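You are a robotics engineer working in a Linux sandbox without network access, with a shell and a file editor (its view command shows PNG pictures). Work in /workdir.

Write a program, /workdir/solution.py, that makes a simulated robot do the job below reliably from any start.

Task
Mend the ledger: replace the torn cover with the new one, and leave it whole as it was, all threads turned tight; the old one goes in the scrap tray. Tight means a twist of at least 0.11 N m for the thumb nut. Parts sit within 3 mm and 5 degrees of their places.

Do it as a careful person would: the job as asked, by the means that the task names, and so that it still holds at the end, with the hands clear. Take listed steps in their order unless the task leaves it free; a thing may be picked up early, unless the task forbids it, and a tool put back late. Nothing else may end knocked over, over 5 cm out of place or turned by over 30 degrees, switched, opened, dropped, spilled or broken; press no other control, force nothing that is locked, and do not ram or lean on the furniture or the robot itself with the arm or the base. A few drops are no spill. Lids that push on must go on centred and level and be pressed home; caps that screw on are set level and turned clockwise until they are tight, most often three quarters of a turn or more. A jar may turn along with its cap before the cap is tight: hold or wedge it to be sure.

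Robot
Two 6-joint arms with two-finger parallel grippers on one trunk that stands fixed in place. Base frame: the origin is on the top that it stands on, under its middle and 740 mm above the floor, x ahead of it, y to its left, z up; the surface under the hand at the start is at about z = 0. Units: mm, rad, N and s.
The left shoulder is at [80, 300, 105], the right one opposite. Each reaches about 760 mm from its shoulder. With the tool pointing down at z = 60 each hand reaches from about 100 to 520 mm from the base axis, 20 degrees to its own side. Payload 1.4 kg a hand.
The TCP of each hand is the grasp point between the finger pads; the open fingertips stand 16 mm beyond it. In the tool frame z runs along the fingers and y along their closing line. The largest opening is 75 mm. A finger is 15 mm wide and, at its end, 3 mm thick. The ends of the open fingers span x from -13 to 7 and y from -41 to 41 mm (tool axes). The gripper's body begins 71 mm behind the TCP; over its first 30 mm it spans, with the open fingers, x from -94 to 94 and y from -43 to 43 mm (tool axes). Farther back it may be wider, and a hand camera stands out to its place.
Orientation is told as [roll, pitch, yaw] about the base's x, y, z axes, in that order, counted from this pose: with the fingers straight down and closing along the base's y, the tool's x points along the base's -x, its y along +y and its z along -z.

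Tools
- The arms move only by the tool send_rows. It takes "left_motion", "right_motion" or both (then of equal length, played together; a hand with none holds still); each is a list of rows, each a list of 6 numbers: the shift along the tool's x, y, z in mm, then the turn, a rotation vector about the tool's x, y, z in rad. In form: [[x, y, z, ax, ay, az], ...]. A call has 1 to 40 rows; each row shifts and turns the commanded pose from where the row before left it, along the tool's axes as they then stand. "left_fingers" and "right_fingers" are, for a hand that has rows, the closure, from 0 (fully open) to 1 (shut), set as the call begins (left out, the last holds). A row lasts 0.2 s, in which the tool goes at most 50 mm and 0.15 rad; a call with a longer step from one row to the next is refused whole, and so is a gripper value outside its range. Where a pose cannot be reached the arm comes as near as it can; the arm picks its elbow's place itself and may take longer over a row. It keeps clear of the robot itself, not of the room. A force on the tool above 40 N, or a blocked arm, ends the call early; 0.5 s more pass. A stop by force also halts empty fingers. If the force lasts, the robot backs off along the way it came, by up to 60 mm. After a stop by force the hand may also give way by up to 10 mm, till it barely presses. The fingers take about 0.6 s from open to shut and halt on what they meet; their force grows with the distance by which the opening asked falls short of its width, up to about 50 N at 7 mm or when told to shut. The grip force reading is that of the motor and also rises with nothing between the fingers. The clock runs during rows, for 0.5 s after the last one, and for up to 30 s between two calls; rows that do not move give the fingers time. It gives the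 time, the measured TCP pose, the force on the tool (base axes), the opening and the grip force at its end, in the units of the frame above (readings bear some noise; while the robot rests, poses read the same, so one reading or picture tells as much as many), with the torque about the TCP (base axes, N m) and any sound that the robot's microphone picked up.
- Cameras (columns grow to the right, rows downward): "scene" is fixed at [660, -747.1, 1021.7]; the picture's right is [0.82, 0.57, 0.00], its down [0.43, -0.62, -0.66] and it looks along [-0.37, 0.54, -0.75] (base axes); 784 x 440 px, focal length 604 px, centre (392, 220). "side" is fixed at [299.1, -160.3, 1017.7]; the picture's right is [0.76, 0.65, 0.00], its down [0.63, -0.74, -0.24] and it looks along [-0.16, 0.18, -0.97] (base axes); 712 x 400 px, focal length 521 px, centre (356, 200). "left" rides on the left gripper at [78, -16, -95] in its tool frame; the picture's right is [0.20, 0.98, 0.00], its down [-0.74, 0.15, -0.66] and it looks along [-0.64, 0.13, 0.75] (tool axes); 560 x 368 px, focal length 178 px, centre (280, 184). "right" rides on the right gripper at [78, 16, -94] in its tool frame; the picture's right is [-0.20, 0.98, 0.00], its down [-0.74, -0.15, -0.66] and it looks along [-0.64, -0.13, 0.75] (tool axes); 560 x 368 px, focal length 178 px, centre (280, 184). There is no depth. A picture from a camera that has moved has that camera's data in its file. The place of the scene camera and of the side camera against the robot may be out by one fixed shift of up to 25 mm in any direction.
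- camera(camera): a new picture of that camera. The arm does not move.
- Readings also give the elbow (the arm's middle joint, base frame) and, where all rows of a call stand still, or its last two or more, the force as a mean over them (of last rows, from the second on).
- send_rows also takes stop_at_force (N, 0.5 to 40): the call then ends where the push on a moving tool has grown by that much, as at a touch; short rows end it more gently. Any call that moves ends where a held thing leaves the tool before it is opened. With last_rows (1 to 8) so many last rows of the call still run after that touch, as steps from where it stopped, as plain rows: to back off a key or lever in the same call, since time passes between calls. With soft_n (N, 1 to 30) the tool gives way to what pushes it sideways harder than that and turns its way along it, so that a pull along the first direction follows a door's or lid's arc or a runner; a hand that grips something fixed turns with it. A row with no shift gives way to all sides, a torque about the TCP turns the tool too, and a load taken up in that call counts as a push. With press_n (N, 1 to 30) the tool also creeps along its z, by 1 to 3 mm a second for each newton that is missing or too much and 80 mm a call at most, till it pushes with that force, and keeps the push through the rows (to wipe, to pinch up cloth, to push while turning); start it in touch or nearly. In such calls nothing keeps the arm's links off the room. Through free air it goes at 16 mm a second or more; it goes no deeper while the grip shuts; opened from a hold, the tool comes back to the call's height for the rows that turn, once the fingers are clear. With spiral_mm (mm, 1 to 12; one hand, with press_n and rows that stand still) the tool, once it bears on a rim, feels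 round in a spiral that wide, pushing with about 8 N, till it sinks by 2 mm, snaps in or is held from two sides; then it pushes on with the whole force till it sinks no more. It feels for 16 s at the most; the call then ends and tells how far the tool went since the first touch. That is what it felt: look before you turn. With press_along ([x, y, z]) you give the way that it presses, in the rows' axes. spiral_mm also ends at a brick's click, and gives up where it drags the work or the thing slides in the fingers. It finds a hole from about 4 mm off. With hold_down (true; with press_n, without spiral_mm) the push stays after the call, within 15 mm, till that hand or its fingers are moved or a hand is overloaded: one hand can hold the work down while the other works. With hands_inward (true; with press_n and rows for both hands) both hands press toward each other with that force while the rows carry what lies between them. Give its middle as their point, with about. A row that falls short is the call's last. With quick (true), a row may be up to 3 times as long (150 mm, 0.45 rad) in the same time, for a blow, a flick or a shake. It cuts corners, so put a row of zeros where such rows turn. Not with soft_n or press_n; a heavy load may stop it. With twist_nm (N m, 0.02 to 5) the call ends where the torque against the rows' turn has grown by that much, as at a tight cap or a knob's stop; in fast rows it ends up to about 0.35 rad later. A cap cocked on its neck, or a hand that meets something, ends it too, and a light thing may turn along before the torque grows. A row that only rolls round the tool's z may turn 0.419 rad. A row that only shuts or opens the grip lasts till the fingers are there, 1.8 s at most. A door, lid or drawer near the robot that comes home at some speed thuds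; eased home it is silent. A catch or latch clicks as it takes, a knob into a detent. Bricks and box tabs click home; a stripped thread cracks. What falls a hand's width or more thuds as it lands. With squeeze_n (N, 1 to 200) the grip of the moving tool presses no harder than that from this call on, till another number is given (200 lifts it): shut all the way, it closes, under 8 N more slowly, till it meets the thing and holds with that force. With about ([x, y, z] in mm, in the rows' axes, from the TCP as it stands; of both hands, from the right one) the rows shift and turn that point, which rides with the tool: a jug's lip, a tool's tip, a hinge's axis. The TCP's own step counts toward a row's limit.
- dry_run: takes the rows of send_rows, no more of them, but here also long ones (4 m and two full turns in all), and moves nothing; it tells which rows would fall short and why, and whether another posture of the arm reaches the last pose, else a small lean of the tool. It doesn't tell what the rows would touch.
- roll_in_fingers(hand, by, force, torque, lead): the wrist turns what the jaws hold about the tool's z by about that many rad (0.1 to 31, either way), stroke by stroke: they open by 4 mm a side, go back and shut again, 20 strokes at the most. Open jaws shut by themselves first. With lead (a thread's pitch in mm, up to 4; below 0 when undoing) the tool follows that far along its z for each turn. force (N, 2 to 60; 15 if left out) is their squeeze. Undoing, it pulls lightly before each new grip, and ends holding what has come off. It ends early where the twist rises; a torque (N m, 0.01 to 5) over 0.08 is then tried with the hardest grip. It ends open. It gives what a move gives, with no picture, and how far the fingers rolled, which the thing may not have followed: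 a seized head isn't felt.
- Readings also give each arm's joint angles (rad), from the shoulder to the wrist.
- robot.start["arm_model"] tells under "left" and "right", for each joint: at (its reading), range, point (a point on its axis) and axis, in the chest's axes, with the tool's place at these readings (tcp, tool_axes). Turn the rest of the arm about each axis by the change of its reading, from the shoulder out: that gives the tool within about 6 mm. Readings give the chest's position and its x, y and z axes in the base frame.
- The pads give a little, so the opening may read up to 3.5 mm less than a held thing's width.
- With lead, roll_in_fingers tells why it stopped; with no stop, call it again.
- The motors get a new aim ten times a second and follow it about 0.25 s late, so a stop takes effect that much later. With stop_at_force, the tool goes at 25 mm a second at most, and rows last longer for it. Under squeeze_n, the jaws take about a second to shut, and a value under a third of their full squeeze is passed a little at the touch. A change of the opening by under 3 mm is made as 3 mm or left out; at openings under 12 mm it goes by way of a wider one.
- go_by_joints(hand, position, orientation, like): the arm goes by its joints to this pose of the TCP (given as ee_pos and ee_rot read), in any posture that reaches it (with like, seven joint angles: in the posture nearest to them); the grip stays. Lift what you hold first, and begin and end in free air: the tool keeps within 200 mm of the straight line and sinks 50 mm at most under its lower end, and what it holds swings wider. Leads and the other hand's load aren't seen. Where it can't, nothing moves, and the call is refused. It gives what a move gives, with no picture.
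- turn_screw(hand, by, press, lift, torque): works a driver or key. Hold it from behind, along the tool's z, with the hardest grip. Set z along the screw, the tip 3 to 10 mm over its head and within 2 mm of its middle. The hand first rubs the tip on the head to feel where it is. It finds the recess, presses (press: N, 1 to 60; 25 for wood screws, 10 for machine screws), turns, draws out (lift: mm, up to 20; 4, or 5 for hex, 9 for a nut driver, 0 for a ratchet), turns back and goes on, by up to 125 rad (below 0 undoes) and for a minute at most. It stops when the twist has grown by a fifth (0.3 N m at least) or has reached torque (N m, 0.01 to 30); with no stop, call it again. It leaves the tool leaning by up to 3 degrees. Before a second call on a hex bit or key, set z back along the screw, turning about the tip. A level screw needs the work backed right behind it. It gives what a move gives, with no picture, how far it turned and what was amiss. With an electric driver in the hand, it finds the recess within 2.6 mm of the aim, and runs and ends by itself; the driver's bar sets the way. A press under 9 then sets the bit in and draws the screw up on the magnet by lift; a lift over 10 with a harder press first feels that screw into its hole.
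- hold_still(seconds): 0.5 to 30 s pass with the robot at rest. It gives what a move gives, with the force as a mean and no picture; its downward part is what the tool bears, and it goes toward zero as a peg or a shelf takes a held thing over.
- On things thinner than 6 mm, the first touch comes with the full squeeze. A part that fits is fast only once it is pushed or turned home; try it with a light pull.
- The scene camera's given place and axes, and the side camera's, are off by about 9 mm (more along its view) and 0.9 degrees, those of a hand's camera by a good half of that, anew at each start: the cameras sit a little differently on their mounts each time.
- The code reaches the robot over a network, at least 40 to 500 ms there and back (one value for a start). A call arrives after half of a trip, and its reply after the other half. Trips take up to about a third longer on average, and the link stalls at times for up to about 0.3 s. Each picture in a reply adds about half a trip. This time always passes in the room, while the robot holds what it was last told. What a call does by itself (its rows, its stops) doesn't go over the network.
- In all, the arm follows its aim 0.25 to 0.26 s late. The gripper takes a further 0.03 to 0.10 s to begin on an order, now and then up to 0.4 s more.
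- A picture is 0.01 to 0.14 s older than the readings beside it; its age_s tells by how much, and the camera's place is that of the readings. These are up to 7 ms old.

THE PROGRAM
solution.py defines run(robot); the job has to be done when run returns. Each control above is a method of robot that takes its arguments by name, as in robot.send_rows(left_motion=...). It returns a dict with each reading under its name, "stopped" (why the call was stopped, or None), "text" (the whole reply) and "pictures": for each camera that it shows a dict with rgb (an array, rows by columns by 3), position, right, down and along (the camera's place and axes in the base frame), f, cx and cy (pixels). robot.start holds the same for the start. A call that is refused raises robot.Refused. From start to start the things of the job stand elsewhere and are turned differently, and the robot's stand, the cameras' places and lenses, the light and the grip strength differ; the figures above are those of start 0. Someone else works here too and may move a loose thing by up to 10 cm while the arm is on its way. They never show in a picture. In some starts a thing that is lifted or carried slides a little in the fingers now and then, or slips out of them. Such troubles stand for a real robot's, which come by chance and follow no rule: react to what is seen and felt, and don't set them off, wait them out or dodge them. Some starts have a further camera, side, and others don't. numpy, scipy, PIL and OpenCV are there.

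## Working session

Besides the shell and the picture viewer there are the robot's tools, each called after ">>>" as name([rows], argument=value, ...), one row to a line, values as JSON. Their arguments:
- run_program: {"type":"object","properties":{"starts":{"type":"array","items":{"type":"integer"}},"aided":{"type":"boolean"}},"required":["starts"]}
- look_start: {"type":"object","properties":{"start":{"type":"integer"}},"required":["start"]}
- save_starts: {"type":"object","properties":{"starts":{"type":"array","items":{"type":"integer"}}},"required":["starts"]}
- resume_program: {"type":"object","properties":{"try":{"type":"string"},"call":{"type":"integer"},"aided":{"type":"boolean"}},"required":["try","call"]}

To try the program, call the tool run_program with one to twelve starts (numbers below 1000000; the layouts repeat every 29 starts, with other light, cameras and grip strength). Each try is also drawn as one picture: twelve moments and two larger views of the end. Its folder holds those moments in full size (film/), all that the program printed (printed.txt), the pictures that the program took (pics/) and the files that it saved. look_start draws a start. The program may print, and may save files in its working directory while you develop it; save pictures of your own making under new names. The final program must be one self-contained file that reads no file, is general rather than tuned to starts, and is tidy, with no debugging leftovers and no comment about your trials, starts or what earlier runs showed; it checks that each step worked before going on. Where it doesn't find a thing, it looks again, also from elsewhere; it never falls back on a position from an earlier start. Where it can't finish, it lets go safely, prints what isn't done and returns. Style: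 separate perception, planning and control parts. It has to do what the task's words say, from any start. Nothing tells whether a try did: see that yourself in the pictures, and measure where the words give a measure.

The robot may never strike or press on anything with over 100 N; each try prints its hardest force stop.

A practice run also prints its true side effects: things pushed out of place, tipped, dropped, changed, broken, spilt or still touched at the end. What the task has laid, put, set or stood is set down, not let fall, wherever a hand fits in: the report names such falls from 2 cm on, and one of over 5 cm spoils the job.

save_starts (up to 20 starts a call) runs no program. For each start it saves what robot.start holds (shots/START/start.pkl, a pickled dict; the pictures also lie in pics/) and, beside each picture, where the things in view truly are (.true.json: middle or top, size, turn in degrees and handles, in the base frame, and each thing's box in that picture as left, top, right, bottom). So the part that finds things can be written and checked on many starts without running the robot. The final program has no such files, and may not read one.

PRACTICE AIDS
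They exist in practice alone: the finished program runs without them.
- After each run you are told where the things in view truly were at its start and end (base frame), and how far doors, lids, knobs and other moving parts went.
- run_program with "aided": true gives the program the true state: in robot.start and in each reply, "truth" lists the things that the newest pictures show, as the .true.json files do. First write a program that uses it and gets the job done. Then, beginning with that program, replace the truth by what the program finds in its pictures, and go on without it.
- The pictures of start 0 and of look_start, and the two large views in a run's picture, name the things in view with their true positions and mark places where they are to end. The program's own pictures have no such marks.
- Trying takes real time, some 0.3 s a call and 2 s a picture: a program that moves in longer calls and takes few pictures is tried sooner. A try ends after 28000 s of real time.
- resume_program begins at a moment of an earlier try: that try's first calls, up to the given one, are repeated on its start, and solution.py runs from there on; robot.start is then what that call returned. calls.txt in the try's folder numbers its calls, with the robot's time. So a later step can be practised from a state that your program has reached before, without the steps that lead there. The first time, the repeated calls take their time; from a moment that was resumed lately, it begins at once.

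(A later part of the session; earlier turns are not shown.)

```bash
cd /workdir && cat src/h_planning.py
```

```text
# =====================================================================================
# Planning
# =====================================================================================

HOVER = 82.0                # a TCP height at which the fingers pass over all things of the job
CLEARANCE = 11.0            # between a carried thing and what is under it
CARRY_LIMIT = 80.0          # nothing is carried higher
NUT_GRIP = FINGER_REACH + 1.5   # the TCP over a gripped nut's underside
NUT_OPENING, BAR_OPENING = 40.0, 46.0
TIP_FROM_FACE, TIP_FROM_SIDE = 1.25, 0.8    # so far a nut is turned before it falls on by itself
BAR_GRIPS = [down_pose((BAR_MIDDLE, 0, BOARD_HEIGHT + FINGER_REACH + 0.5), yaw)
             for yaw in (-np.pi / 2, np.pi / 2)]


class Reach:
    """What one arm can do, by its joints' limits and by what stands round its foot.

    Its ease at a pose is the way left to the nearest limit in rad; 200 mm of room count as one rad.
    """

    RADIUS = 535.0                              # from its foot, with the fingers down
    ELBOW_LIMIT, HAND_LIMIT = -65.0, -10.0      # the least x of each
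    BODY = np.array([(x, y * way, -68) for x, y in ((-94, 22), (-20, 47), (20, 47)) for way in (1, -1)])
    TIPS = np.array([(0, 27, FINGER_REACH), (0, -27, FINGER_REACH)])
    STRICT, LENIENT = 0.015, -0.025             # the least ease in plans, and in carrying them out

    def __init__(self, side, calibration):
        self.side, self.calibration, self.chain = side, calibration, calibration.chains[side]
        self.outward = 1 if side == "left" else -1
        self.body = np.vstack([self.BODY, (94, -16 * self.outward, -68)])      # with its camera

    @property
    def home(self):
        return self.around(0.25, 230, 162)

    def room(self, angles):
        """How much nearer the arm may come to the pole, to its own foot or to the wall."""
        def gap(points, half):
            return np.linalg.norm(np.maximum(np.abs(points) - half, 0), axis=-1).min()

        tool, _, points = self.chain.links(angles)
        elbow, wrist = points[2], points[4]
        body, tips = (apply(tool, part) - self.chain.foot for part in (self.body, self.TIPS))
        to_pole = (gap(inverse(tool)[:2, :2] @ -tool[:2, 3], (94, 35)) - 22, gap(wrist[:2], 0) - 92,
                   gap(elbow[:2] + np.outer((0.3, 0.5, 0.7, 0.85), (wrist - elbow)[:2]), 0) - 50)
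        to_foot = gap(body, (0, 0, 84)) - 73, gap(tips, (*PLATE_HALF, 20)) - 26
        to_wall = elbow[0] - self.ELBOW_LIMIT, (tool[0, 3] - self.HAND_LIMIT) / 4
        return min(to_pole + to_foot + to_wall)

    def ease_of(self, angles):
        return -1.0 if angles is None else min(self.chain.margin(angles), self.room(angles) / 200)

    def ease(self, *poses):
        return min(self.ease_of(self.calibration.angles(self.side, pose)) for pose in poses)

    def angles(self, pose, least_ease=STRICT):
        angles = self.calibration.angles(self.side, pose)
        return angles if self.ease_of(angles) > least_ease else None

    def turn_between(self, first, last):
        """How far the hand turns, within its wrist's range, from one pose to the other; or None."""
        ends = [self.calibration.angles(self.side, pose) for pose in (first, last)]
        if any(angles is None for angles in ends):
            return None
        turn = (ends[1] - ends[0])[[0, 5]] @ np.sign(self.chain.axes[[0, 5], 2])
        return turn + wrap(tool_yaw(last) - tool_yaw(first) - turn)

    def bearing(self, point):
        return float(np.arctan2(point[1] - self.chain.foot[1], point[0] - self.chain.foot[0]))

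    def around(self, swing, radius, z, roll=0.0):
        """A tool pose by the arm's own frame, whatever the calibration: swing counts outward."""
        swing *= self.outward
        pose = down_pose(self.chain.foot + radius * heading(swing) + (0, 0, z), swing + roll)
        return self.calibration.tool(self.side, self.chain.solve(pose))


def survey_poses(reach):
    """High poses from which the hand's camera sees all of this arm's side of the table."""
    stops = ((0.0, 300, 0.0), (-0.6, 300, 0.0), (-1.0, 290, 0.0), (-1.05, 270, 1.3), (-0.3, 190, 0.0))
    for swing, radius, roll in stops:
        yield reach.around(swing, radius, 158, roll * reach.outward)


def viewing_poses(reach, point, terrain):
    """Varied poses from which the hand's camera looks down on a point, as near to it as can be."""
    bearing, hand = reach.bearing(point), hand_points(FULL_OPENING)
    for roll, z in ((0.0, 135), (1.4, 105), (0.6, 150), (-1.4, 95), (-0.6, 125)):
        for short in (0, 30, 60, 90, 120, 160):
            place = point * (1, 1, 0) + 30 * heading(bearing + roll) - short * heading(bearing)
            pose = down_pose(place + (0, 0, z), bearing + roll)
            if terrain.headroom(apply(pose, hand)) > 12 and reach.angles(pose, 0.03) is not None:
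                yield pose
                break


def joint_path(reach, first, last):
    """Tool poses along the straight way of the joints, none lower than its lower end."""
    count = int(np.ceil(max(np.abs(last - first).max() / 0.07, 1)))
    poses = [reach.calibration.tool(reach.side, first + (last - first) * k / count)
             for k in range(count + 1)]
    floor = min(poses[0][2, 3], poses[-1][2, 3])
    return [shift(z=max(0, floor - pose[2, 3])) @ pose for pose in poses[1:]]


def route(reach, start_angles, goal, terrain, opening):
    """A way for the empty hand to the goal: straight if that is clear, else over the top; or None."""
    def is_clear(pose):
        angles = reach.calibration.angles(reach.side, pose)
        return (angles is not None and reach.chain.margin(angles) > -0.1 and reach.room(angles) > -10
                and terrain.headroom(apply(pose, points)) > 4)

    goal_angles = reach.angles(goal, reach.LENIENT)
    if goal_angles is None:
        return None
    ends = [reach.calibration.tool(reach.side, start_angles), goal]
    points = hand_points(opening)
    for detour, z in itertools.product(([], [reach.angles(reach.home)]), (0, HOVER + 15, 125, 150)):
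        stops = [start_angles, highest_over(reach, ends[0], z), *detour, highest_over(reach, goal, z),
                 goal_angles]
        stops = [stop for stop in stops if stop is not None]
        poses = [pose for pair in zip(stops, stops[1:]) for pose in joint_path(reach, *pair)]
        between = [pose for pose in poses if all(np.hypot(*(pose - end)[:2, 3]) > 12 for end in ends)]
        if all(map(is_clear, between)):
            return poses
    return None


def highest_over(reach, pose, z):
    """Joint angles with the tool raised toward this height as far as it goes, or None."""
    for height in np.arange(z, pose[2, 3], -6):
        angles = reach.angles(shift(z=height - pose[2, 3]) @ pose, 0)
        if angles is not None:
            return angles
    return None


def hover_over(reach, grip):
    """The pose from which the hand comes down to a grip."""
    angles = highest_over(reach, shift(z=24) @ grip, HOVER)
    return shift(z=24) @ grip if angles is None else reach.calibration.tool(reach.side, angles)


def can_get_to(reach, grip, terrain):
    return route(reach, reach.angles(reach.home), hover_over(reach, grip), terrain, FULL_OPENING) is not None


def carry_path(reach, thing, hold, start, goal, terrain, least_ease=Reach.STRICT):
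    """Tool poses that take a held thing low over the table from above start to above goal, or None."""
    under, hand, grip = thing.underside(), hand_points(30), inverse(hold)
    terrain = terrain.cleared([apply(end, under) for end in (start, goal)], CARRY_LIMIT - CLEARANCE)
    turn = reach.turn_between(start @ grip, goal @ grip)
    for flats in [] if turn is None else level_ways(start, goal, turn):
        heights = np.array([CLEARANCE - terrain.headroom(apply(flat, under)) for flat in flats])
        if heights.max() > CARRY_LIMIT:
            continue
        heights = np.maximum(heights, [2 - terrain.headroom(apply(flat @ grip, hand)) for flat in flats])
        heights[[0, -1]] = np.maximum(heights[[0, -1]], (start[2, 3], goal[2, 3]))
        heights = ndimage.maximum_filter1d(heights, 3)
        poses = [shift(z=z) @ flat @ grip for z, flat in zip(heights, flats)]
        if is_smooth(reach, poses, least_ease):
            return poses
    return None


def level_ways(start, goal, turn):
    """Rows of poses from start to goal, short ones first: each by one point, turning all along or there."""
    first, last = start[:2, 3], goal[:2, 3]
    sidesteps = ((0, 0), (45, 0), (90, 0), (-45, 0), (0, 60), (0, -60))
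    points = [point + step for point in ((first + last) / 2, first, last) for step in sidesteps]
    legs = [np.linalg.norm([point - first, last - point], axis=1) + 1 for point in points]
    for point, (before, after) in sorted(zip(points, legs), key=lambda way: round(way[1].sum())):
        for shares in ([before / (before + after)] * 2, [0, 1])[:2 if abs(turn) > 0.1 else 1]:
            keys = np.c_[[first, point, point, last], yaw_of(start) + turn * np.r_[0, shares, 1]]
            marks = np.r_[0, np.linalg.norm(np.diff(keys, axis=0) * (1, 1, 150), axis=1).cumsum()]
            steps = np.linspace(0, marks[-1], int(marks[-1] / 12) + 3)
            rows = np.array([np.interp(steps, marks, column) for column in keys.T]).T
            yield [flat_pose(x, y, 0, yaw) for x, y, yaw in rows]


def is_smooth(reach, poses, least_ease):
    """Whether the arm can pass through these poses without a joint meeting its limit."""
    last = None
    for pose in poses:
        angles = reach.angles(pose, least_ease)
        if angles is None or (last is not None and np.abs(angles - last).max() > 1):
            return False
        last = angles
    return True


def peek_pose(cover, goal, grip, terrain):
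    """Where a held cover leaves the camera a view of the spine's side of its goal."""
    toward_camera = np.sign(grip[1, 0])
    poses = [goal @ shift(-40, along * toward_camera) for along in (12, 0, -12, 25, -25, 45, -45)]
    under, least_headroom = cover.underside(), goal[2, 3] + CLEARANCE - CARRY_LIMIT
    return next((pose for pose in poses if terrain.headroom(apply(pose, under)) > least_headroom), goal)


def rubbing_strokes(count):
    """The ends (x, y, yaw) of a few strokes across a middle, in other directions at each count."""
    k = 6 * count + np.arange(6)
    angles = k * (np.pi + 0.5) + 0.35 * np.sin(2 * k)
    return np.r_[np.c_[7 * np.cos(angles), 7 * np.sin(angles), 0.02 * np.sin(1.7 * k)], np.zeros((1, 3))]


@dataclass
class Move:
    side: str
    grip: np.ndarray        # the tool in the cover's axes
    goal: np.ndarray
    is_last: bool


def ease_at(reach, grip, pose):
    """The arm's ease in taking up or putting down a thing that has this pose."""
    return min(0.2, reach.ease(pose @ grip, shift(z=30) @ pose @ grip))


def has_room(tool, terrain):
    return terrain.headroom(apply(tool, hand_points(BAR_OPENING))) > -2


def plan_cover_move(reaches, cover, goals, terrain):
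    """A move of the cover to one of the goals, or to a place from which a second move gets it there."""
    def peek(goal, grip):
        return peek_pose(cover, goal, grip, terrain)

    def ease_at_goal(reach, grip, goal):
        lifted = flattened(goal, POST_HEIGHT + CLEARANCE + 3)
        return min(0.2, reach.ease(goal @ grip, lifted @ grip, peek(lifted, grip) @ grip))

    def has_path(reach, grip, start, goal):
        least_ease = min(Reach.STRICT, ease_at(reach, grip, start) - 0.01)
        return carry_path(reach, cover, inverse(grip), start, goal, terrain, least_ease) is not None

    ways = list(itertools.product(reaches, BAR_GRIPS))
    is_low = cover.level < 1 and not cover.astray
    firsts = [(ease_at(*way, cover.pose), way) for way in ways
              if not is_low or has_room(cover.pose @ way[1], terrain)]
    firsts = [(ease, way) for ease, way in firsts
              if ease > Reach.LENIENT and can_get_to(way[0], cover.pose @ way[1], terrain)]
    lasts = [(ease_at_goal(*way, goal), way, goal) for way in ways for goal in goals]
    lasts = [last for last in lasts if last[0] > 0.035]

    direct = [(min(first, last) - 0.02 * abs(wrap(yaw_of(goal) - yaw_of(cover.pose))), way, goal)
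              for first, way in firsts for last, other, goal in lasts if other is way]
    for _, (reach, grip), goal in sorted(direct, key=lambda option: -option[0]):
        if has_path(reach, grip, cover.pose, peek(goal, grip)):
            return Move(reach.side, grip, goal, True)

    def is_within_reach(spot):
        bar = apply(spot, (BAR_MIDDLE, 0, 0))
        return all(any(np.linalg.norm(bar - way[0].chain.foot) < Reach.RADIUS for _, way, *_ in choices)
                   for choices in (firsts, lasts))

    options = []
    for room, spot in [spot for spot in free_spots(cover, terrain) if is_within_reach(spot[1])][:800]:
        eases = {id(way): ease_at(*way, spot) if has_room(spot @ way[1], terrain) else 0
                 for way in {id(option[1]): option[1] for option in firsts + lasts}.values()}
        for (first, way), (last, other, goal) in itertools.product(firsts, lasts):
            ease = min(eases[id(way)], eases[id(other)])
            if ease > 0.05:
                merit = ease + (first + last) / 2 + min(room, 45) / 300 - distance(spot, cover.pose) / 5000
                options.append((merit, way, spot, other, goal))
    for _, way, spot, other, goal in sorted(options, key=lambda option: -option[0])[:150]:
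        if has_path(*way, cover.pose, spot) and has_path(*other, spot, peek(goal, other[1])):
            return Move(way[0].side, way[1], spot, False)
    return None


def plan_slide(reaches, cover, terrain):
    """A slide by the fingertips, over bare table, to where a hand can take the cover's bar; or None."""
    def merit(goal):
        way = np.vstack([apply(blend(cover.pose, goal, share), under) for share in (0.3, 0.6, 1)])
        if terrain.tight().headroom(way) < -PLATE_HEIGHT or not all(map(terrain.is_open, way)):
            return -1
        eases = [ease_at(reach, grip, goal) for reach in reaches for grip in BAR_GRIPS
                 if has_room(goal @ grip, terrain)]
        room = terrain.elbow_room(apply(goal, under))
        return max(eases, default=-1) + min(room, 25) / 250 - distance(goal, cover.pose) / 1500

    if cover.pose[2, 3] > 2.5:
        return None
    under = cover.underside()
    goals = [shift(*length * heading(k * np.pi / 8)) @ flattened(cover.pose, 0)
             for length in (25, 45, 70, 100) for k in range(16)]
    goal = max(goals, key=merit)
    places = [(x, y, BOARD_HEIGHT + FINGER_REACH) for x, y in ((15, 0), (15, 50), (15, -50), (-35, 30))]
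    for place, reach, roll in itertools.product(places, reaches, (0, 0.7, -0.7, 1.4, -1.4)):
        grip = down_pose(place, reach.bearing(goal[:3, 3]) + roll - yaw_of(goal))
        if (all(ease_at(reach, grip, end) > Reach.STRICT and has_room(end @ grip, terrain)
                for end in (cover.pose, goal)) and can_get_to(reach, cover.pose @ grip, terrain)):
            return Move(reach.side, grip, goal, False) if merit(goal) > 0 else None
    return None


def free_spots(cover, terrain, least_room=14):
    """Poses at which the cover lies on bare table, in mixed order, each with the room round it."""
    under, spots = cover.underside(), []
    for x, y in terrain.plan.places[::3, ::3][terrain.room[::3, ::3] > BOOK_HALF[0] + least_room - 4]:
        for yaw in np.radians(range(0, 360, 12)):
            spot = flat_pose(x, y, 0, yaw)
            room = terrain.elbow_room(apply(spot, under))
            if room >= least_room:
                spots.append((room, spot))
    return [spots[k] for k in np.random.default_rng(0).permutation(len(spots))]


@dataclass
class Sweep:
    """The yaws between which a hand can turn a nut, and the yaw with the best view of the cover."""
    side: str
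    low: float
    high: float
    view: float


def plan_sweep(reaches, cover, post, terrain):
    """The sweep of the hand that has the most room at this post, or None."""
    centre, points = apply(cover.pose, POSTS[post]), hand_points(40)
    body = points[points[:, 2] < -50]

    def free_yaws(reach):
        def is_free(yaw):
            low, high = (down_pose((*centre[:2], z), yaw) for z in (55, HOVER))
            return reach.ease(low, high) > 0.04 and terrain.headroom(apply(low, body)) > 0

        yaws = reach.bearing(centre) + np.linspace(-2.0, 2.0, 41)
        runs = [list(run) for free, run in itertools.groupby(yaws, is_free) if free]
        return max(runs, key=len, default=[])

    choices = {reach.side: free_yaws(reach) for reach in reaches}
    side = max(choices, key=lambda side: min(30, len(choices[side])) * (1.35 if side == "left" else 1))
    yaws = choices[side]
    if len(yaws) < 5:
        return None
    view = max(yaws, key=lambda yaw: heading(yaw) @ (centre - cover.pose[:3, 3]))
    return Sweep(side, yaws[0], yaws[-1], view)


def nut_rest(reach, nut, hold, start, terrain, keep_from, suits):
    """A pose on bare table for a held nut: one that suits, is near and roomy, and away from a point."""
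    places = terrain.plan.places[::2, ::2].reshape(-1, 2)
    room = terrain.room[::2, ::2].ravel()
    away = np.linalg.norm(places - start[:2, 3], axis=1)
    merit = 4 * np.minimum(room, 60) - away + np.minimum(np.linalg.norm(places - keep_from, axis=1), 380)
    for index in np.argsort(-merit):
        tools = nut_grips(reach, shift(*places[index]), terrain, 0.12) if room[index] >= 28 else []
        for tool in itertools.islice(tools, None if nut.is_on_side else 1):
            goal = flattened(tool @ hold, 0)
            if suits(goal) and carry_path(reach, nut, hold, start, goal, terrain, Reach.LENIENT):
                return goal
    return None


def nut_grips(reach, pose, terrain, least_ease, is_on_side=False):
    """Tool poses at which the hand can take a nut that has this pose, the best first."""
    foot, hand = pose[:3, 3], hand_points(NUT_OPENING)
    if np.linalg.norm(foot - reach.chain.foot) > Reach.RADIUS:
        return
    yaws = reach.bearing(foot) + np.array(sorted(np.linspace(-2.0, 2.0, 29), key=abs))
    if is_on_side:
        yaws = [yaw_of(pose) + skew + k * np.pi / 2 for skew in (0, 0.15, -0.15, 0.3, -0.3) for k in range(4)]
    for yaw in yaws:
        grip = down_pose(foot + (0, 0, NUT_GRIP), yaw)
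        if (terrain.headroom(apply(grip, hand)) > -1
                and reach.ease(grip, shift(z=45 - foot[2] / 2) @ grip) > least_ease):
            yield grip


def pitched_grip(centre, yaw, pitch):
    """The tool, pitched about its closing line, with a nut's centre just within the tips of its pads."""
    return down_pose(centre, yaw) @ make_pose(turn=(0, pitch, 0)) @ shift(7, 0, 2 - FINGER_REACH)


def plan_tipping(reach, pose, is_on_side, terrain, least_room):
    """The hand's yaw and its first and last pitch to tip a nut that has this pose; or None.

    A nut that stands on a face is tipped onto its side; one on its side, onto its hole.
    """
    foot, hand = pose[:3, 3], hand_points(NUT_OPENING)
    if np.linalg.norm(foot - reach.chain.foot) > Reach.RADIUS or terrain.elbow_room(foot) < 20:
        return None
    hand = np.vstack([hand[hand[:, 2] < 0], box_corners((-94, -50, -120), (100, 50, -100))])
    if is_on_side:
        centre, middles = foot + (0, 0, NUT_RADIUS), (0, -0.15, 0.15, -0.3)
        ways = [(yaw_of(pose), TIP_FROM_SIDE), (yaw_of(pose) + np.pi, -TIP_FROM_SIDE)]
    else:
        centre, middles = foot + (0, 0, NUT_HEIGHT / 2), (0, 0.06, -0.06)
        ways = [(reach.bearing(foot) + roll, -TIP_FROM_FACE)
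                for roll in sorted(np.linspace(-1.6, 1.6, 17), key=lambda roll: abs(abs(roll) - 1.3))]
    for middle, (yaw, turn) in itertools.product(middles, ways):
        pitches = middle + turn * np.linspace(-0.5, 0.5, 5)
        poses = [pitched_grip(centre, yaw, pitch) for pitch in pitches]
        if (terrain.headroom(np.vstack([apply(tool, hand) for tool in poses])) > least_room
                and reach.ease(*poses, shift(z=26) @ poses[0]) > least_room / 100):
            return yaw, pitches[0], pitches[-1]
    return None
```

```bash
cd /workdir && cat src/i_control.py
```

```text
# =====================================================================================
# Control
# =====================================================================================

class Trouble(Exception):
    """A step did not work; whoever catches this may look again and try anew."""


class Arm:
    """Moves one arm by true poses, and keeps what its readings tell."""

    BACKLASH = np.radians([0.12, 0.03, 0.0, 0.0, 0.045, 0.05])

    def __init__(self, robot, side, world):
        self.robot, self.side, self.world, self.calibration = robot, side, world, world.calibration
        self.chain, self.reach = self.calibration.chains[side], Reach(side, self.calibration)
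        self.command = read_pose(robot.start, side)
        self.stated_mount = inverse(self.command) @ Picture(robot.start["pictures"][side]).pose
        self.motors = self.chain.solve(self.command, self.chain.zero)
        self.slack, self.trim = np.zeros(6), np.zeros(6)
        self.held = None
        self.hold = self.first_hold = None      # the held thing in the tool's axes: now, and as taken
        self.is_parked, self.was_stopped = False, False
        self.note(robot.start)

    def note_pose(self, read, guess):
        motors = self.chain.solve(read, guess)
        if motors is not None:
            self.slack = np.clip(self.slack + motors - self.motors, -self.BACKLASH, self.BACKLASH)
            self.motors = motors
        self.read, self.angles = read, self.motors - self.slack

    def note(self, reply):
        self.joints = list(reply[self.side + "_joint angles"])
        self.note_pose(read_pose(reply, self.side), np.array(self.joints)[Chain.JOINTS])
        self.opening = reply[self.side + "_gripper_width"]
        self.force = np.array(reply.get(self.side + "_mean force", reply[self.side + "_contact_force"]))
        self.moment = np.array(reply[self.side + "_moment"])

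    @property
    def pose(self):
        return self.calibration.tool(self.side, self.angles)

    def view(self):
        data = self.robot.camera(camera=self.side)["pictures"][self.side]
        self.note_pose(Picture(data).pose @ inverse(self.stated_mount), self.motors)
        return View(data, self.side, self.angles, self.opening, self.calibration)

    def command_for(self, pose):
        angles = self.calibration.angles(self.side, pose)
        if angles is None:
            raise Trouble(f"the {self.side} arm does not reach {pose[:3, 3].round()}")
        return self.chain.forward(np.clip(angles + self.trim, *(self.chain.limits + (0.004, -0.004)).T))

    def send(self, commands, stride=25.0, wait=0, rest=0, opening=None, **options):
        """Plays rows through these commanded poses; tells whether something stopped them."""
        poses, pace = [self.command] * (wait + 1), 0.36 if options.get("quick") else 0.145
        for command in commands:
            first, step = poses[-1], twist_of(inverse(poses[-1]) @ command)
            count = int(max(np.linalg.norm(step[:3]) / stride, np.linalg.norm(step[3:]) / pace)) + 1
            poses += [blend(first, command, (k + 1) / count) for k in range(count)]
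        poses += [poses[-1]] * rest
        if opening is not None:
            options[self.side + "_fingers"] = float(1 - opening / FULL_OPENING)
        self.is_parked = False
        return any(self.play(poses[first:first + 40], options) for first in range(1, len(poses), 40))

    def play(self, poses, options):
        """One call. The robot rounds each row, so the next one makes up for that."""
        rows, commands = [], [self.command]
        for pose in poses:
            step = twist_of(inverse(commands[-1]) @ pose)
            rows.append(step[:3].round(1).tolist() + step[3:].round(3).tolist())
            commands.append(commands[-1] @ make_pose(rows[-1][:3], rows[-1][3:]))
        try:
            reply = self.robot.send_rows(**{self.side + "_motion": rows}, **options)
        except self.robot.Refused as refusal:
            raise Trouble(f"a move of the {self.side} arm was refused: {refusal}") from None
        self.note(reply)
        self.command = self.where_stopped(commands, reply["stopped"]) if reply["stopped"] else commands[-1]
        self.was_stopped |= bool(reply["stopped"])
        if self.held is not None and (self.opening < 8 or "left the tool" in str(reply["stopped"])):
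            raise Trouble(f"the {self.let_go(astray=True).name} slipped from the {self.side} hand")
        return bool(reply["stopped"])

    def where_stopped(self, poses, reason):
        """A stop leaves the command at the tool, or on the rows' line as far as the tool got."""
        def miss(pose):
            return np.linalg.norm(twist_of(inverse(pose) @ self.read) * (1, 1, 1, 100, 100, 100))

        if "line" not in reason:
            return self.read.copy()
        return min((blend(a, b, share) for a, b in zip(poses, poses[1:])
                    for share in np.linspace(0, 1, 6)), key=miss)

    def follow(self, poses, **options):
        return self.send([self.command_for(pose) for pose in poses], **options)

    def glide(self, poses, **options):
        """Follows poses through free air and comes to rest."""
        was_stopped = self.follow(poses, rest=2, **options)
        lag = twist_of(inverse(self.command) @ self.read)
        if was_stopped or np.linalg.norm(lag[:3]) > 32 or np.linalg.norm(lag[3:]) > 0.17:
            self.command, self.trim = self.read.copy(), np.zeros(6)
            raise Trouble(f"the {self.side} arm did not get where it was sent")

    def reset_command(self):
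        """In free air: makes the read pose the commanded one, whatever stops have made of that."""
        turn = Rotation.from_matrix((self.read @ POINT_DOWN)[:3, :3]).as_euler("xyz")
        try:
            reply = self.robot.go_by_joints(hand=self.side, position=self.read[:3, 3].tolist(),
                                            orientation=turn.tolist(), like=self.joints)
        except self.robot.Refused:
            return
        self.command, self.trim, self.was_stopped = self.read.copy(), np.zeros(6), False
        self.note(reply)

    def miss(self, pose):
        return twist_of(inverse(pose) @ self.pose)

    def settle(self, pose, tolerance=0.7, tries=5):
        """Trims the command till the tool rests at the pose, for the joints lag behind it."""
        for _ in range(tries):
            miss = self.miss(pose)
            if np.linalg.norm(miss[:3]) < tolerance and np.linalg.norm(miss[3:]) < tolerance / 90:
                break
            commanded = self.chain.solve(self.command, self.motors)
            self.trim = np.clip(commanded - self.angles, -0.06, 0.06)
            self.follow([pose], stride=3, rest=1)

    def shut(self, squeeze):
        """Shuts the fingers; tells whether they met something as wide as a nut or a cover's bar."""
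        self.send([], rest=6, opening=0, squeeze_n=squeeze)
        return 9 < self.opening < 30

    def open(self, opening):
        self.send([], rest=4, opening=opening)

    def take(self, thing, hold):
        self.held, self.hold, self.first_hold = thing, hold, hold
        thing.pose, thing.landmark, thing.astray = None, None, False

    def check_hold(self):
        """Looks how the held thing sits in the hand; gives the view with the thing masked."""
        view = self.view()
        guess = self.first_hold if self.held in self.world.nuts else self.hold
        seen = self.world.sight_held(view, self.held, guess)
        if seen is not None:
            self.hold = seen
        return view

    def let_go(self, astray=False):
        """Books the held thing as lying where it is now."""
        thing, self.held = self.held, None
        thing.pose, thing.astray = self.pose @ self.hold, astray
        return thing

    def feel(self, pose, force, stride=2.0):
        """Goes slowly toward a pose; tells whether it met something on the way."""
        return self.follow([pose], stride=stride, stop_at_force=force)


class NutTurner:
    """One hand that turns the nut on one post, stroke by stroke, and keeps count of its height."""

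    SQUEEZE, HARDEST = 40, 200
    GUARD = 0.11                # a stroke ends where the twist grows by so many N m
    AIM, PROOF = 0.20, 0.15     # N m beyond the friction: what is tried for, and what counts as tight

    def __init__(self, arm, post, sweep):
        self.arm, self.world, self.post, self.sweep = arm, arm.world, post, sweep
        self.most_strokes = int(2 * (NUT_FREE - NUT_SEAT) / THREAD_LEAD / (sweep.high - sweep.low))
        self.frictions = []     # the twists read at the ends of free clockwise strokes
        self.droop = 0.0        # how far under its command the tool comes to rest

    @property
    def height(self):
        height = self.world.nut_heights[self.post]
        return NUT_FREE if height is None else height

    @property
    def yaw(self):
        middle = (self.sweep.low + self.sweep.high) / 2
        return middle + wrap(tool_yaw(self.arm.pose) - middle)

    def grip(self, yaw, lift=0.0):
        """The tool's pose with the nut between the fingers, whose tips stay clear of the cover's bar."""
        x, y, _ = self.world.post_place(self.post)
        if self.arm.held:
            return down_pose((x, y, self.height + lift), yaw) @ make_pose(-self.arm.hold[:3, 3])
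        return down_pose((x, y, max(self.height, NUT_SEAT + 2.5) + NUT_GRIP + lift), yaw)

    def note_height(self, height):
        self.world.note_nut(self.post, float(np.clip(height, NUT_SEAT, NUT_FREE)))

    def yaws_to(self, yaw, pace):
        return np.linspace(self.yaw, yaw, int(abs(yaw - self.yaw) / pace) + 2)[1:]

    def check_centred(self):
        if np.linalg.norm(self.arm.miss(self.grip(self.yaw))[:2]) > 7:
            raise Trouble("the hand was pushed off the nut's middle")

    def swing(self, yaw):
        """Opens the fingers and takes them round the nut to this yaw, a little above their grip."""
        poses = [self.grip(step, self.droop + 4) for step in (self.yaw, *self.yaws_to(yaw, 0.34))]
        self.arm.glide(poses + [self.grip(yaw, self.droop)], quick=True,
                       wait=2 if self.arm.opening < 35 else 0, opening=NUT_OPENING)
        self.check_centred()

    def look(self):
        """Finds the ledger anew, for it creeps; gives the nut's height as seen, which corrects the count."""
        if abs(self.yaw - self.sweep.view) > 0.3 or self.arm.opening < 35:
            self.swing(self.sweep.view)
        view = self.arm.view()
        if not self.world.sight(view, self.world.cover):
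            raise Trouble("the ledger is not where it was")
        seen = self.world.sight_nut_on_post(view, self.post)
        if seen is not None and abs(seen - self.height) > 2.5:
            self.note_height((seen + self.height) / 2)
        return seen

    def turn(self, yaw, press=0.0, is_guarded=True):
        """Grips the nut and turns it toward this yaw; tells whether a rising twist ended that."""
        arm, first = self.arm, self.yaw
        poses = [self.grip(step, (step - first) * THREAD_LEAD + self.droop - press)
                 for step in self.yaws_to(yaw, 0.14)]
        force = dict(squeeze_n=self.HARDEST)
        if is_guarded:
            force = dict(squeeze_n=self.SQUEEZE, twist_nm=self.GUARD)
        was_stopped = arm.follow(poses, wait=5 if arm.opening > 30 else 0, rest=1, opening=0, **force)
        self.world.cover.landmark = None
        if not 19 < arm.opening < 28:
            raise Trouble("the fingers lost the nut")
        self.check_centred()
        rise = (self.yaw - first) * THREAD_LEAD
        if arm.held is None:
            self.droop = float(np.clip(self.droop + 0.6 * arm.miss(self.grip(self.yaw, rise))[2], -3, 5))
        self.note_height(self.height + rise)
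        return was_stopped

    def comes_up(self):
        """Pulls lightly at the gripped nut; tells whether it came off its post."""
        arm, base, start = self.arm, self.arm.command, self.arm.pose[2, 3]
        for lift in range(5, 24, 3):
            arm.send([shift(z=lift) @ base], stride=2.5, rest=3)
            rise = arm.pose[2, 3] - start
            if arm.force[2] < (-3.5 if rise < 2.5 else -6):
                break
            if rise > 5:
                return True
        arm.send([base], stride=3)
        return False

    def undo(self):
        """Turns the nut off its thread, and ends with it lifted in the fingers."""
        is_tight = self.height < NUT_FREE - 0.2
        for count in range(self.most_strokes):
            if count % 3 == 2:
                self.look()
            self.swing(self.sweep.low)
            is_stuck = self.turn(self.sweep.high, is_guarded=not is_tight)
            is_tight = is_stuck and self.height < NUT_SEAT + 3
            underside = np.clip(self.arm.pose[2, 3] - self.height, NUT_GRIP - 3, NUT_GRIP + 3)
            if (self.height > NUT_FREE - 1 or is_stuck and not is_tight) and self.comes_up():
                self.world.note_nut(self.post, None)
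                self.arm.take(self.world.nuts[self.post], shift(z=underside) @ POINT_DOWN)
                return
        raise Trouble("the nut does not come off")

    def start_thread(self, attempt):
        """Rubs the held nut onto its post, wider at each attempt, and gives it a stroke; tells if it took."""
        arm, high = self.arm, self.sweep.high
        arm.glide([self.grip(step, 15) for step in self.yaws_to(high, 0.14)] + [self.grip(high, 7)], stride=4)
        self.world.sight(arm.check_hold(), self.world.cover)
        arm.settle(self.grip(high, 3), 0.4, 8)
        arm.follow([self.grip(high, -3)], stride=1, rest=1)
        strokes = rubbing_strokes(attempt) * min(0.7 + 0.2 * attempt, 1.1)
        arm.follow([shift(x, y) @ self.grip(high, -3) for x, y, _ in strokes], stride=2, rest=1)
        arm.trim = np.zeros(6)
        self.turn(self.sweep.low, press=3)
        arm.follow([self.grip(self.yaw)], stride=2)
        if self.comes_up():
            self.world.note_nut(self.post, None)
            return False
        arm.held = None
        return True

    def tighten(self):
        """Turns the nut down till it bears the twist; tells whether that is on its seat."""
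        for count in range(self.most_strokes):
            if count % 3 == 2:
                self.look()
            self.swing(self.sweep.high)
            if not self.turn(self.sweep.low + 0.3):
                self.frictions.append(self.arm.moment[2])
            elif self.wind_up() > self.PROOF:
                seen = self.look()
                return (self.height if seen is None else seen) < NUT_SEAT + 3.8
        raise Trouble("the nut does not get tight")

    def wind_up(self):
        """Turns on in small steps with the hardest grip; gives the twist that the nut has borne."""
        friction = max(0.02, np.median(self.frictions or [0.04]))
        self.arm.shut(self.HARDEST)
        twists, borne = [], 0.0
        while borne < self.AIM and len(twists) < 14 and self.yaw > self.sweep.low:
            self.arm.send([self.arm.command @ flat_pose(0, 0, 0, 0.025)], rest=2)
            twists.append(self.arm.moment[2] - friction)
            if len(twists) >= 3:
                borne = max(borne, np.median(twists[-3:]))
        return float(borne)
```

```bash
cd /workdir && cat src/g_world.py && cat dev/debug.py
```

```text
# =====================================================================================
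# Perception, fourth part: keeping track of the things
# =====================================================================================

class View(Picture):
    """A hand camera's picture, placed by the joint angles at which it was taken."""

    def __init__(self, data, side, angles, opening, calibration):
        super().__init__(data)
        self.side, self.angles, self.calibration = side, angles, calibration
        self.place()
        for body in hand_bodies(opening):
            self.hide(apply(inverse(calibration.mount(side)), body))

    def place(self):
        self.pose = self.calibration.tool(self.side, self.angles) @ self.calibration.mount(self.side)

    def masked(self, bodies):
        """A copy of the view, placed anew, with these bodies masked as well."""
        self.place()
        view = copy.copy(self)
        view.hidden = self.hidden.copy()
        for body in bodies:
            view.hide(apply(inverse(view.pose), body), grow=1)
        return view


class World:
    """What is known of the table and of the things on it."""

    def __init__(self, calibration):
        self.calibration = calibration
        self.torn, self.new = make_cover(torn=True), make_cover(torn=False)
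        self.ledger, self.tray = make_ledger(), make_tray()
        self.nuts = [make_nut() for _ in POSTS]
        self.plan = Plan(5.0)
        self.robot_solids = robot_solids([chain.foot for chain in calibration.chains.values()])
        self.green = np.zeros(self.plan.shape, bool)
        self.lain = ndimage.binary_dilation(sum(map(self.plan.footprint, self.robot_solids)), iterations=7)
        self.nut_heights = [NUT_SEAT, NUT_SEAT]     # at each post; None while it has no nut
        self.note_on_ledger(self.torn)

    @property
    def cover(self):
        """The cover that sits on the posts."""
        return self.new if self.new.on_ledger else self.torn

    def post_place(self, post):
        return apply(self.ledger.pose, POSTS[post])

    def is_scrapped(self):
        """Whether the torn cover lies flat within the tray's walls."""
        if self.torn.pose is None or self.torn.astray or abs(self.torn.level - TRAY_FLOOR) > 1:
            return False
        corners = np.vstack(self.torn.boxes(inverse(self.tray.pose) @ self.torn.pose))
        return bool((np.abs(corners[:, :2]) < TRAY_HALF + 3).all())

    def note_on_ledger(self, cover):
        dress_cover(cover, self.nut_heights)
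        cover.level, cover.astray = PAGES_HEIGHT, False

    def note_nut(self, post, height):
        self.nut_heights[post] = height
        self.note_on_ledger(self.cover)

    def note_fall(self, thing):
        """Books a thing that left the hand as lying on whatever is under it."""
        heights = self.terrain(thing).heights[self.plan.cells(apply(thing.pose, thing.underside()))]
        thing.level = min(float(np.median(heights)), NUT_SEAT)
        thing.pose = flattened(thing.pose, thing.level)

    def placed(self):
        things = [self.torn, self.new, self.ledger, self.tray] + self.nuts
        return [thing for thing in things if thing.pose is not None]

    def solids(self, *without):
        return [box for thing in self.placed() if thing not in without for box in thing.boxes(thing.pose)]

    def note_table(self, view):
        view.place()
        self.green |= self.plan.tinted(view, 0.0, ["green"])[0] > 0

    def terrain(self, *without):
        """The terrain without these things. Once the table is mapped, what lies on it adds to the map."""
        for thing in self.placed() if self.green.any() else []:
            if not thing.astray:
                self.lain |= ndimage.binary_dilation(self.plan.footprint(np.vstack(thing.boxes(thing.pose))))
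        return Terrain(self.plan, self.green, self.lain, self.robot_solids + self.solids(*without))

    def sight(self, view, thing, loaded=False):
        """Finds the thing in the view, where it was or wherever its colour shows, and notes its pose.

        A loaded arm sags more than the calibration knows, so nothing is learnt from its views.
        """
        view = view.masked(self.in_the_way(thing))
        best = self.fit_nut(view, thing) if thing in self.nuts else self.best_fit(view, thing, loaded)
        if best is None:
            return False
        is_clear = best.matched > 60 and best.share > 0.85 and best.is_firm and best.range < 440
        if is_clear and thing in (self.torn, self.new) and not (loaded or thing.astray):
            self.learn(view, thing, best)
        pose = view.pose @ best.pose
        thing.pose = pose if thing.astray else flattened(pose, thing.level)
        if thing.on_ledger:
            self.ledger.pose = flattened(pose, 0)
        return True

    def best_fit(self, view, thing, loaded=False):
        def merit(fit):
            """A fit counts less if the thing would have turned round or gone far."""
            pose = view.pose @ fit.pose
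            was = pose if thing.pose is None else thing.pose
            is_turned, is_far = pose[:3, 0] @ was[:3, 0] < 0, distance(pose, was) > 130
            return fit.merit * (0.85 if is_turned else 1.0) * (0.4 if is_far else 1.0)

        fits = [] if thing.pose is None else [self.fit(view, thing, thing.pose, 3, loaded)]
        if fits and self.bears_out(fits[0], view, thing):
            return fits[0]
        turns = [0, np.pi]
        if thing in self.nuts:
            turns = np.arange(6 if thing.is_on_side else 1) * np.pi / 6
        changes = [flat_pose(0, 0, 0, turn) for turn in turns]
        if thing is self.tray:
            changes = [shift(x, y) for x in (-14, 0, 14) for y in (-14, 0, 14)]
        fits += [self.fit(view, thing, place @ change, 15, loaded)
                 for place in rough_places(view, thing, thing.level) for change in changes]
        return max((fit for fit in fits if self.is_credible(fit, view, thing)), key=merit, default=None)

    def fit_nut(self, view, nut):
        """The best fit of a nut, which also tells which way up it lies; or None."""
        was = copy.copy(nut)
        for is_on_side in (True, False) if nut.astray or nut.is_on_side else (False,):
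            dress_nut(nut, is_on_side)
            fit = self.best_fit(view, nut)
            if fit is not None:
                nut.is_upright = not (is_on_side or shows_hole(view, fit.pose))
                if is_on_side and self.is_turned_round(view, nut, fit):
                    fit.pose = fit.pose @ flat_pose(0, 0, 0, np.pi)
                return fit
        vars(nut).update(vars(was))
        return None

    def is_turned_round(self, view, nut, fit):
        """Whether the x of a lying nut's fit points away from its hole: as seen, or else as known."""
        centre = fit.pose @ shift(z=NUT_RADIUS)
        eye = inverse(centre)[:3, 3]
        if abs(eye[0]) < 0.35 * np.linalg.norm(eye):
            return nut.pose is not None and (view.pose @ centre)[:3, 0] @ nut.pose[:3, 0] < 0
        facing_up = centre @ make_pose(turn=(0, np.sign(eye[0]) * np.pi / 2, 0)) @ shift(z=-NUT_HEIGHT / 2)
        return shows_hole(view, facing_up) != (eye[0] > 0)

    def fit(self, view, thing, guess, leeway, loaded):
        doubt = self.calibration.doubt(view.side, view.angles, guess)
        spread = 1.5 * doubt + (leeway, leeway, 0, 0, 0, leeway / 100)
        if loaded:
            spread += (0, 0, 1.0, 0.003, 0.003, 0)
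        if thing.astray:
            slant = 0 if thing in self.nuts else 0.15
            spread += (leeway, leeway, 20, slant, slant, 0)
        stage = 0 if spread[:3].max() > 7 else 1
        fit = fit_outline(thing.outline, view, inverse(view.pose) @ guess, spread, stage)
        if thing.astray and thing in self.nuts:
            fit.pose = inverse(view.pose) @ self.grounded(thing, view.pose @ fit.pose, view.pose[:3, 3])
        return fit

    def grounded(self, nut, pose, eye):
        """The pose of a fallen nut, moved along the line of sight onto what it lies on, if that is near."""
        solids, sight = self.solids(nut), apply(pose, (0, 0, nut.face)) - eye
        levels = [0] + [box[:, 2].max() for box in solids]
        for rise in sorted(np.subtract(levels, pose[2, 3]), key=abs):
            moved = shift(*sight * rise / sight[2]) @ pose
            under = [box[:, 2].max() for box in solids if side_gaps(box, moved[:3, 3]) < 0]
            if abs(rise) < 12 and abs(max(under, default=0) - moved[2, 3]) < 0.5:
                return moved
        return pose

    def in_the_way(self, thing):
        """The corners of those solids of other things that stand higher than this one lies."""
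        return [box for box in self.solids(thing) if box[:, 2].max() > thing.level + thing.face + 1]

    def is_hidden(self, view, thing):
        """Whether other things leave too little of this one in view to find it."""
        view = view.masked(self.in_the_way(thing))
        edges = thing.outline.seen_from(view, inverse(view.pose) @ thing.pose)
        return len(edges.points) < 1.2 * thing.least_edges

    def bears_out(self, fit, view, thing):
        """Whether a fit leaves no doubt that the thing is where it was."""
        if fit.share > 0.9 and self.is_credible(fit, view, thing):
            return True
        is_ample = fit.share > 0.86 and fit.matched > 0.7 * thing.least_edges
        is_near = distance(view.pose @ fit.pose, thing.pose) < 5
        return is_ample and is_near and not (thing.astray and thing.is_on_side)

    def is_credible(self, fit, view, thing):
        """It takes most of the edges, and a place that is neither in the air nor another thing's."""
        pose = view.pose @ fit.pose
        least_share = 0.65 if thing.astray and fit.matched > 80 else 0.8
        if fit.matched < thing.least_edges or fit.share < least_share or fit.range > 490 or not fit.is_firm:
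            return False
        is_grounded = not thing.astray or -8 < pose[2, 3] < POST_HEIGHT + 8
        return is_grounded and not self.is_taken(pose, thing)

    def is_taken(self, pose, thing):
        """Whether another thing leaves this one no room at this pose."""
        def is_rival(other):
            is_beside = abs(other.level - thing.level) < 1 and not (thing.astray or other.astray)
            return other is not thing and (is_beside or thing in self.nuts and other in self.nuts)

        return any(distance(pose, other.pose) < 0.85 * (thing.half.min() + other.half.min())
                   for other in filter(is_rival, self.placed()))

    def learn(self, view, cover, fit):
        """Hands a sighting to the calibration; a cover that has moved becomes a new landmark."""
        seen = view.pose @ fit.pose
        if cover.landmark is not None:
            miss = twist_of(inverse(self.calibration.landmarks[cover.landmark]) @ seen)
            limit = 4 * self.calibration.doubt(view.side, view.angles, seen) + 2
            if (np.abs(miss[:2]) > limit[:2]).any() or abs(miss[5]) > 0.15:
                cover.landmark = None
        if cover.landmark is None:
            cover.landmark = self.calibration.new_landmark(flattened(seen, cover.level))
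        self.calibration.add(view.side, view.angles, fit, cover.landmark)
        view.place()

    def sight_held(self, view, thing, hold):
        """The pose in the tool's axes of a thing that is in the hand, or None; it is then masked."""
        mount, seen = self.calibration.mount(view.side), None
        outline, least_share = thing.outline, 0.62
        spreads = [(2, 4, 3, 0.04, 0.04, 0.01), (6, 12, 20, 0.15, 0.25, 0.02)]
        if thing in self.nuts:
            outline, least_share = held_nut_outline(), 0.74
            spreads = [] if thing.is_on_side else [(1, 0.3, 2.5, 1e-3, 0.05, 1e-3)]
        for stage, spread in zip((1, 0), spreads):
            fit = fit_outline(outline, view, inverse(mount) @ hold, spread, stage)
            if fit.share > least_share and fit.matched > 0.7 * thing.least_edges:
                seen = hold = mount @ fit.pose
                break
        for box in thing.boxes(inverse(mount) @ hold):
            view.hide(box, grow=3)
        return seen

    def sight_nut_on_post(self, view, post):
        """The height of the underside of the nut on this post, or None if none is seen there."""
        view.place()
        fits = [fit_outline(nut_outline(), view,
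                            inverse(view.pose) @ shift(*self.post_place(post)[:2], height),
                            (0.5, 0.5, 4, 0.004, 0.004, 1e-3), 1) for height in (NUT_SEAT, NUT_FREE)]
        fit = max(fits, key=lambda fit: fit.merit)
        return (view.pose @ fit.pose)[2, 3] if fit.share > 0.7 and fit.matched > 7 else None


# ---- development only ----
import functools,pickle,traceback,sys,time
class Logger:
    def __init__(s,robot): s.r=robot;s.start=robot.start;s.Refused=robot.Refused;s.log=[('start',{},robot.start)];s.truth=robot.start.get('truth');s.t=0
    def __getattr__(s,name):
        def f(**k):
            r=getattr(s.r,name)(**k);s.log.append((name,k,r));s.truth=r.get('truth',s.truth);s.t=r.get('time',s.t);return r
        return f
def tilt_of(pose): return float(np.arccos(min(1.0,abs(pose[2,2]))))
OUT=[];LOG=[None]
def say(*a): OUT.append(f'{len(LOG[0].log)-1:3d} '+' '.join(str(x) for x in a))
def P(T): return 'None' if T is None else '(%.1f %.1f %.1f y%.1f t%.1f)'%(*T[:3,3],np.degrees(yaw_of(T) if T[2,2]>0 else tool_yaw(T)),np.degrees(tilt_of(T)))
def TW(e): return '[%.1f %.1f %.1f | %.1f %.1f %.1f]'%(*e[:3],*np.degrees(e[3:]))
def tru(name): return ' '.join('<%g %g %g y%g t%g>'%(*t['centre'][:2],t['foot_top_z'][0],t['yaw'],t['tilt']) for t in (LOG[0].truth or []) if name in t['name'])
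def wrapm(cls,name,after,before=None):
    old=getattr(cls,name)
    @functools.wraps(old)
    def new(*a,**k):
        if before: before(*a,**k)
        r=old(*a,**k)
        if after: after(r,*a,**k)
        return r
    setattr(cls,name,new)
FITS=[]
ALL=[]
_fo=fit_outline
def fit_outline(o,p,g,sp,st=0):
    f=_fo(o,p,g,sp,st);FITS.append(f)
    ALL.append(dict(call=getattr(p,'call',-1),edges=dict(vars(o.edges)),blocks=o.blocks,guess=g,spread=sp,stage=st,pose=f.pose,matched=f.matched,share=f.share,hidden=np.packbits(p.hidden),cam=p.pose.copy()));return f
wrapm(Arm,'view',lambda v,a:setattr(v,'call',len(LOG[0].log)-1))
wrapm(World,'sight',lambda r,w,v,t,loaded=False:say('sight',v.side[0],t.name,r,'SIDE' if t.is_on_side else '' if t.is_upright else 'HOLE',P(t.pose) if r else '',' '.join('%d/%.2f'%(f.matched,f.share) for f in FITS),tru(t.name) if r else ''),lambda *a,**k:FITS.clear())
wrapm(World,'sight_held',lambda r,w,v,t,h:say('held',t.name,None if r is None else TW(twist_of(inverse(h)@r)),tru(t.name)))
wrapm(World,'sight_nut_on_post',lambda r,w,v,p:say('nut on post',r and '%.1f'%r,'exp',w.nut_heights[p] and '%.1f'%w.nut_heights[p],tru('nut')))
def _send(r,a,c,**k):
    a.reply=LOG[0].log[-1][2]
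    o={x:y for x,y in k.items() if x in('opening','stop_at_force','twist_nm','press_n','spiral_mm') and y is not None}
    e=twist_of(inverse(a.command)@a.read)
    if (o and not k.get('quick')) or r or VERBOSE or (k.get('rest')==3): say('  send',a.side[0],o,P(a.pose),'lag',TW(e),'F',a.force,'M',a.moment,'w',a.opening,'STOP '+str(a.reply['stopped'])[11:75] if r else '')
    x=[l for l in a.reply['text'].split('\n') if not l.startswith(('left','right','chest','time','stopped'))]
    if x: say('   text',' / '.join(x)[:300])
VERBOSE=False
wrapm(Arm,'send',_send)
wrapm(NutTurner,'comes_up',lambda r,t:say('comes_up',r,P(t.arm.pose),t.arm.force,tru('nut')))
wrapm(NutTurner,'wind_up',lambda r,t:say('twist',r,[x[2]['left_moment'][2] for x in LOG[0].log[-14:] if 'left_moment' in x[2]],t.frictions and np.median(t.frictions),'h %.2f'%t.height,tru('nut'),tru('ledger')))
wrapm(Arm,'settle',lambda r,a,p,*x,**k:say('  settled',TW(a.miss(p))))
wrapm(Arm,'reset_command',None,lambda a:say('  reset',TW(twist_of(inverse(a.command)@a.read))))
for n in[n for n in vars(Job) if not n.startswith('_') and n not in('next_step','mend','turner_at','confirm','left_undone') and callable(getattr(Job,n))]+['find','close_in','carry','set_down','survey','put_aside','clear_hands']:
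    wrapm(Job if n in vars(Job) else Hands,n,None,lambda s,*a,n=n,**k:say('==',n,'t=%.0f'%LOG[0].t,*[getattr(x,'name',getattr(x,'side',x)) for x in a if isinstance(x,(int,str,Thing,Arm))]))
_pcm=plan_cover_move
def plan_cover_move(*a):
    t=time.time();m=_pcm(*a);say('plan',m and (m.side,'%.0f'%np.degrees(tool_yaw(m.grip)),P(m.goal),m.is_last),'%.1fs'%(time.time()-t));return m
_run=run;_ti=Trouble.__init__
def _tinit(s,*a): _ti(s,*a);say('!! trouble',*a)
Trouble.__init__=_tinit
JOBS=[];wrapm(Hands,'__init__',lambda r,s,*a:JOBS.append(s))
import copy,glob,os
RESUME=None
SNAP={}
def THINGS(w): return [w.torn,w.new,w.ledger,w.tray]+w.nuts
def snapshot(job):
    w=job.world
    return copy.deepcopy(dict(call=len(LOG[0].log)-1+OFFSET[0],cal={k:v for k,v in vars(job.calibration).items() if k!='chains'},table=w.green,lain=w.lain,heights=w.nut_heights,
        things=[{k:getattr(t,k) for k in('level','pose','landmark','on_ledger','astray','is_upright','is_on_side','refuge')} for t in THINGS(w)],
        arms={h:{k:v for k,v in vars(a).items() if k not in('robot','calibration','chain','reach','held','reply','world')} for h,a in job.arms.items()},
        job={k:v for k,v in vars(job).items() if isinstance(v,(bool,int,float,set,tuple))}))
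def restore(job,S):
    w=job.world;vars(job.calibration).update(S['cal']);w.green=S['table'];w.lain=S.get('lain',w.lain);vars(job).update(S['job']);w.nut_heights=S.get('heights',[None,None])
    for h,a in job.arms.items(): vars(a).update(S['arms'][h])
    for t,d in zip(THINGS(w),S['things']): vars(t).update(d)
    for c in(w.torn,w.new): dress_cover(c,w.nut_heights if c.on_ledger else None)
    for n in w.nuts: dress_nut(n,n.is_on_side)
OFFSET=[0];_next=Job.next_step;K=[0];STOP=[None];HOOK=[None]
class Enough(BaseException): pass
def next_step(job):
    if RESUME and K[0]==0:
        S=pickle.load(open(glob.glob(f'/workdir/runs/{RESUME[0]}/snap.pkl')[0],'rb'));S=[s for s in S.values() if s['call']==RESUME[1]][-1];restore(job,S);OFFSET[0]=S['call'];K[0]=1
        if HOOK[0]: HOOK[0](job)
    call=len(LOG[0].log)-1+OFFSET[0];st=_next(job)
    if call not in SNAP:
        SNAP[call]=snapshot(job);say('STEP',st and st[0].__name__,'at call',call);pickle.dump(SNAP,open('snap.pkl','wb'))
    if STOP[0] and st and STOP[0](job,st): return None
    return st
Job.next_step=next_step
def run(robot):
    np.set_printoptions(suppress=True,precision=2,linewidth=200)
    robot=LOG[0]=Logger(robot);t0=time.time()
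    global RESUME
    if isinstance(RESUME,list):
        def gap(c):
            S=pickle.load(open(f'/workdir/runs/{c[0]}/snap.pkl','rb'))[c[1]];return sum(distance(S['arms'][h]['read'],read_pose(robot.start,h)) for h in('left','right'))
        RESUME=min(RESUME,key=gap);print(RESUME)
    if RESUME: OFFSET[0]=RESUME[1];robot.start=pickle.load(open(glob.glob(f'/workdir/runs/{RESUME[0]}/log.pkl')[0],'rb'))[0][2];robot.log[0]=('start',{},robot.start)
    try: _run(robot)
    except Enough: pass
    except Exception: OUT.append(''.join(l+'\n' for l in traceback.format_exc().split('\n') if 'File' in l and 'in new' not in l or l[:1] not in ' '));print(traceback.format_exc()[-200:])
    finally:
        open('trace.txt','w').write('\n'.join(OUT)+'\n')
        for n,k,r in robot.log:
            for p in r.get('pictures',{}).values(): p['rgb']=np.asarray(p['rgb'],np.uint8)
        pickle.dump(robot.log,open('log.pkl','wb'));pickle.dump(ALL,open('fits.pkl','wb'))
        if JOBS:
            w=JOBS[0].world;np.save('table.npy',w.green);print('calls',len(robot.log),'sim %.0f'%robot.t,'real %.0f'%(time.time()-t0),'troubles',sum('!!' in l for l in OUT))
```

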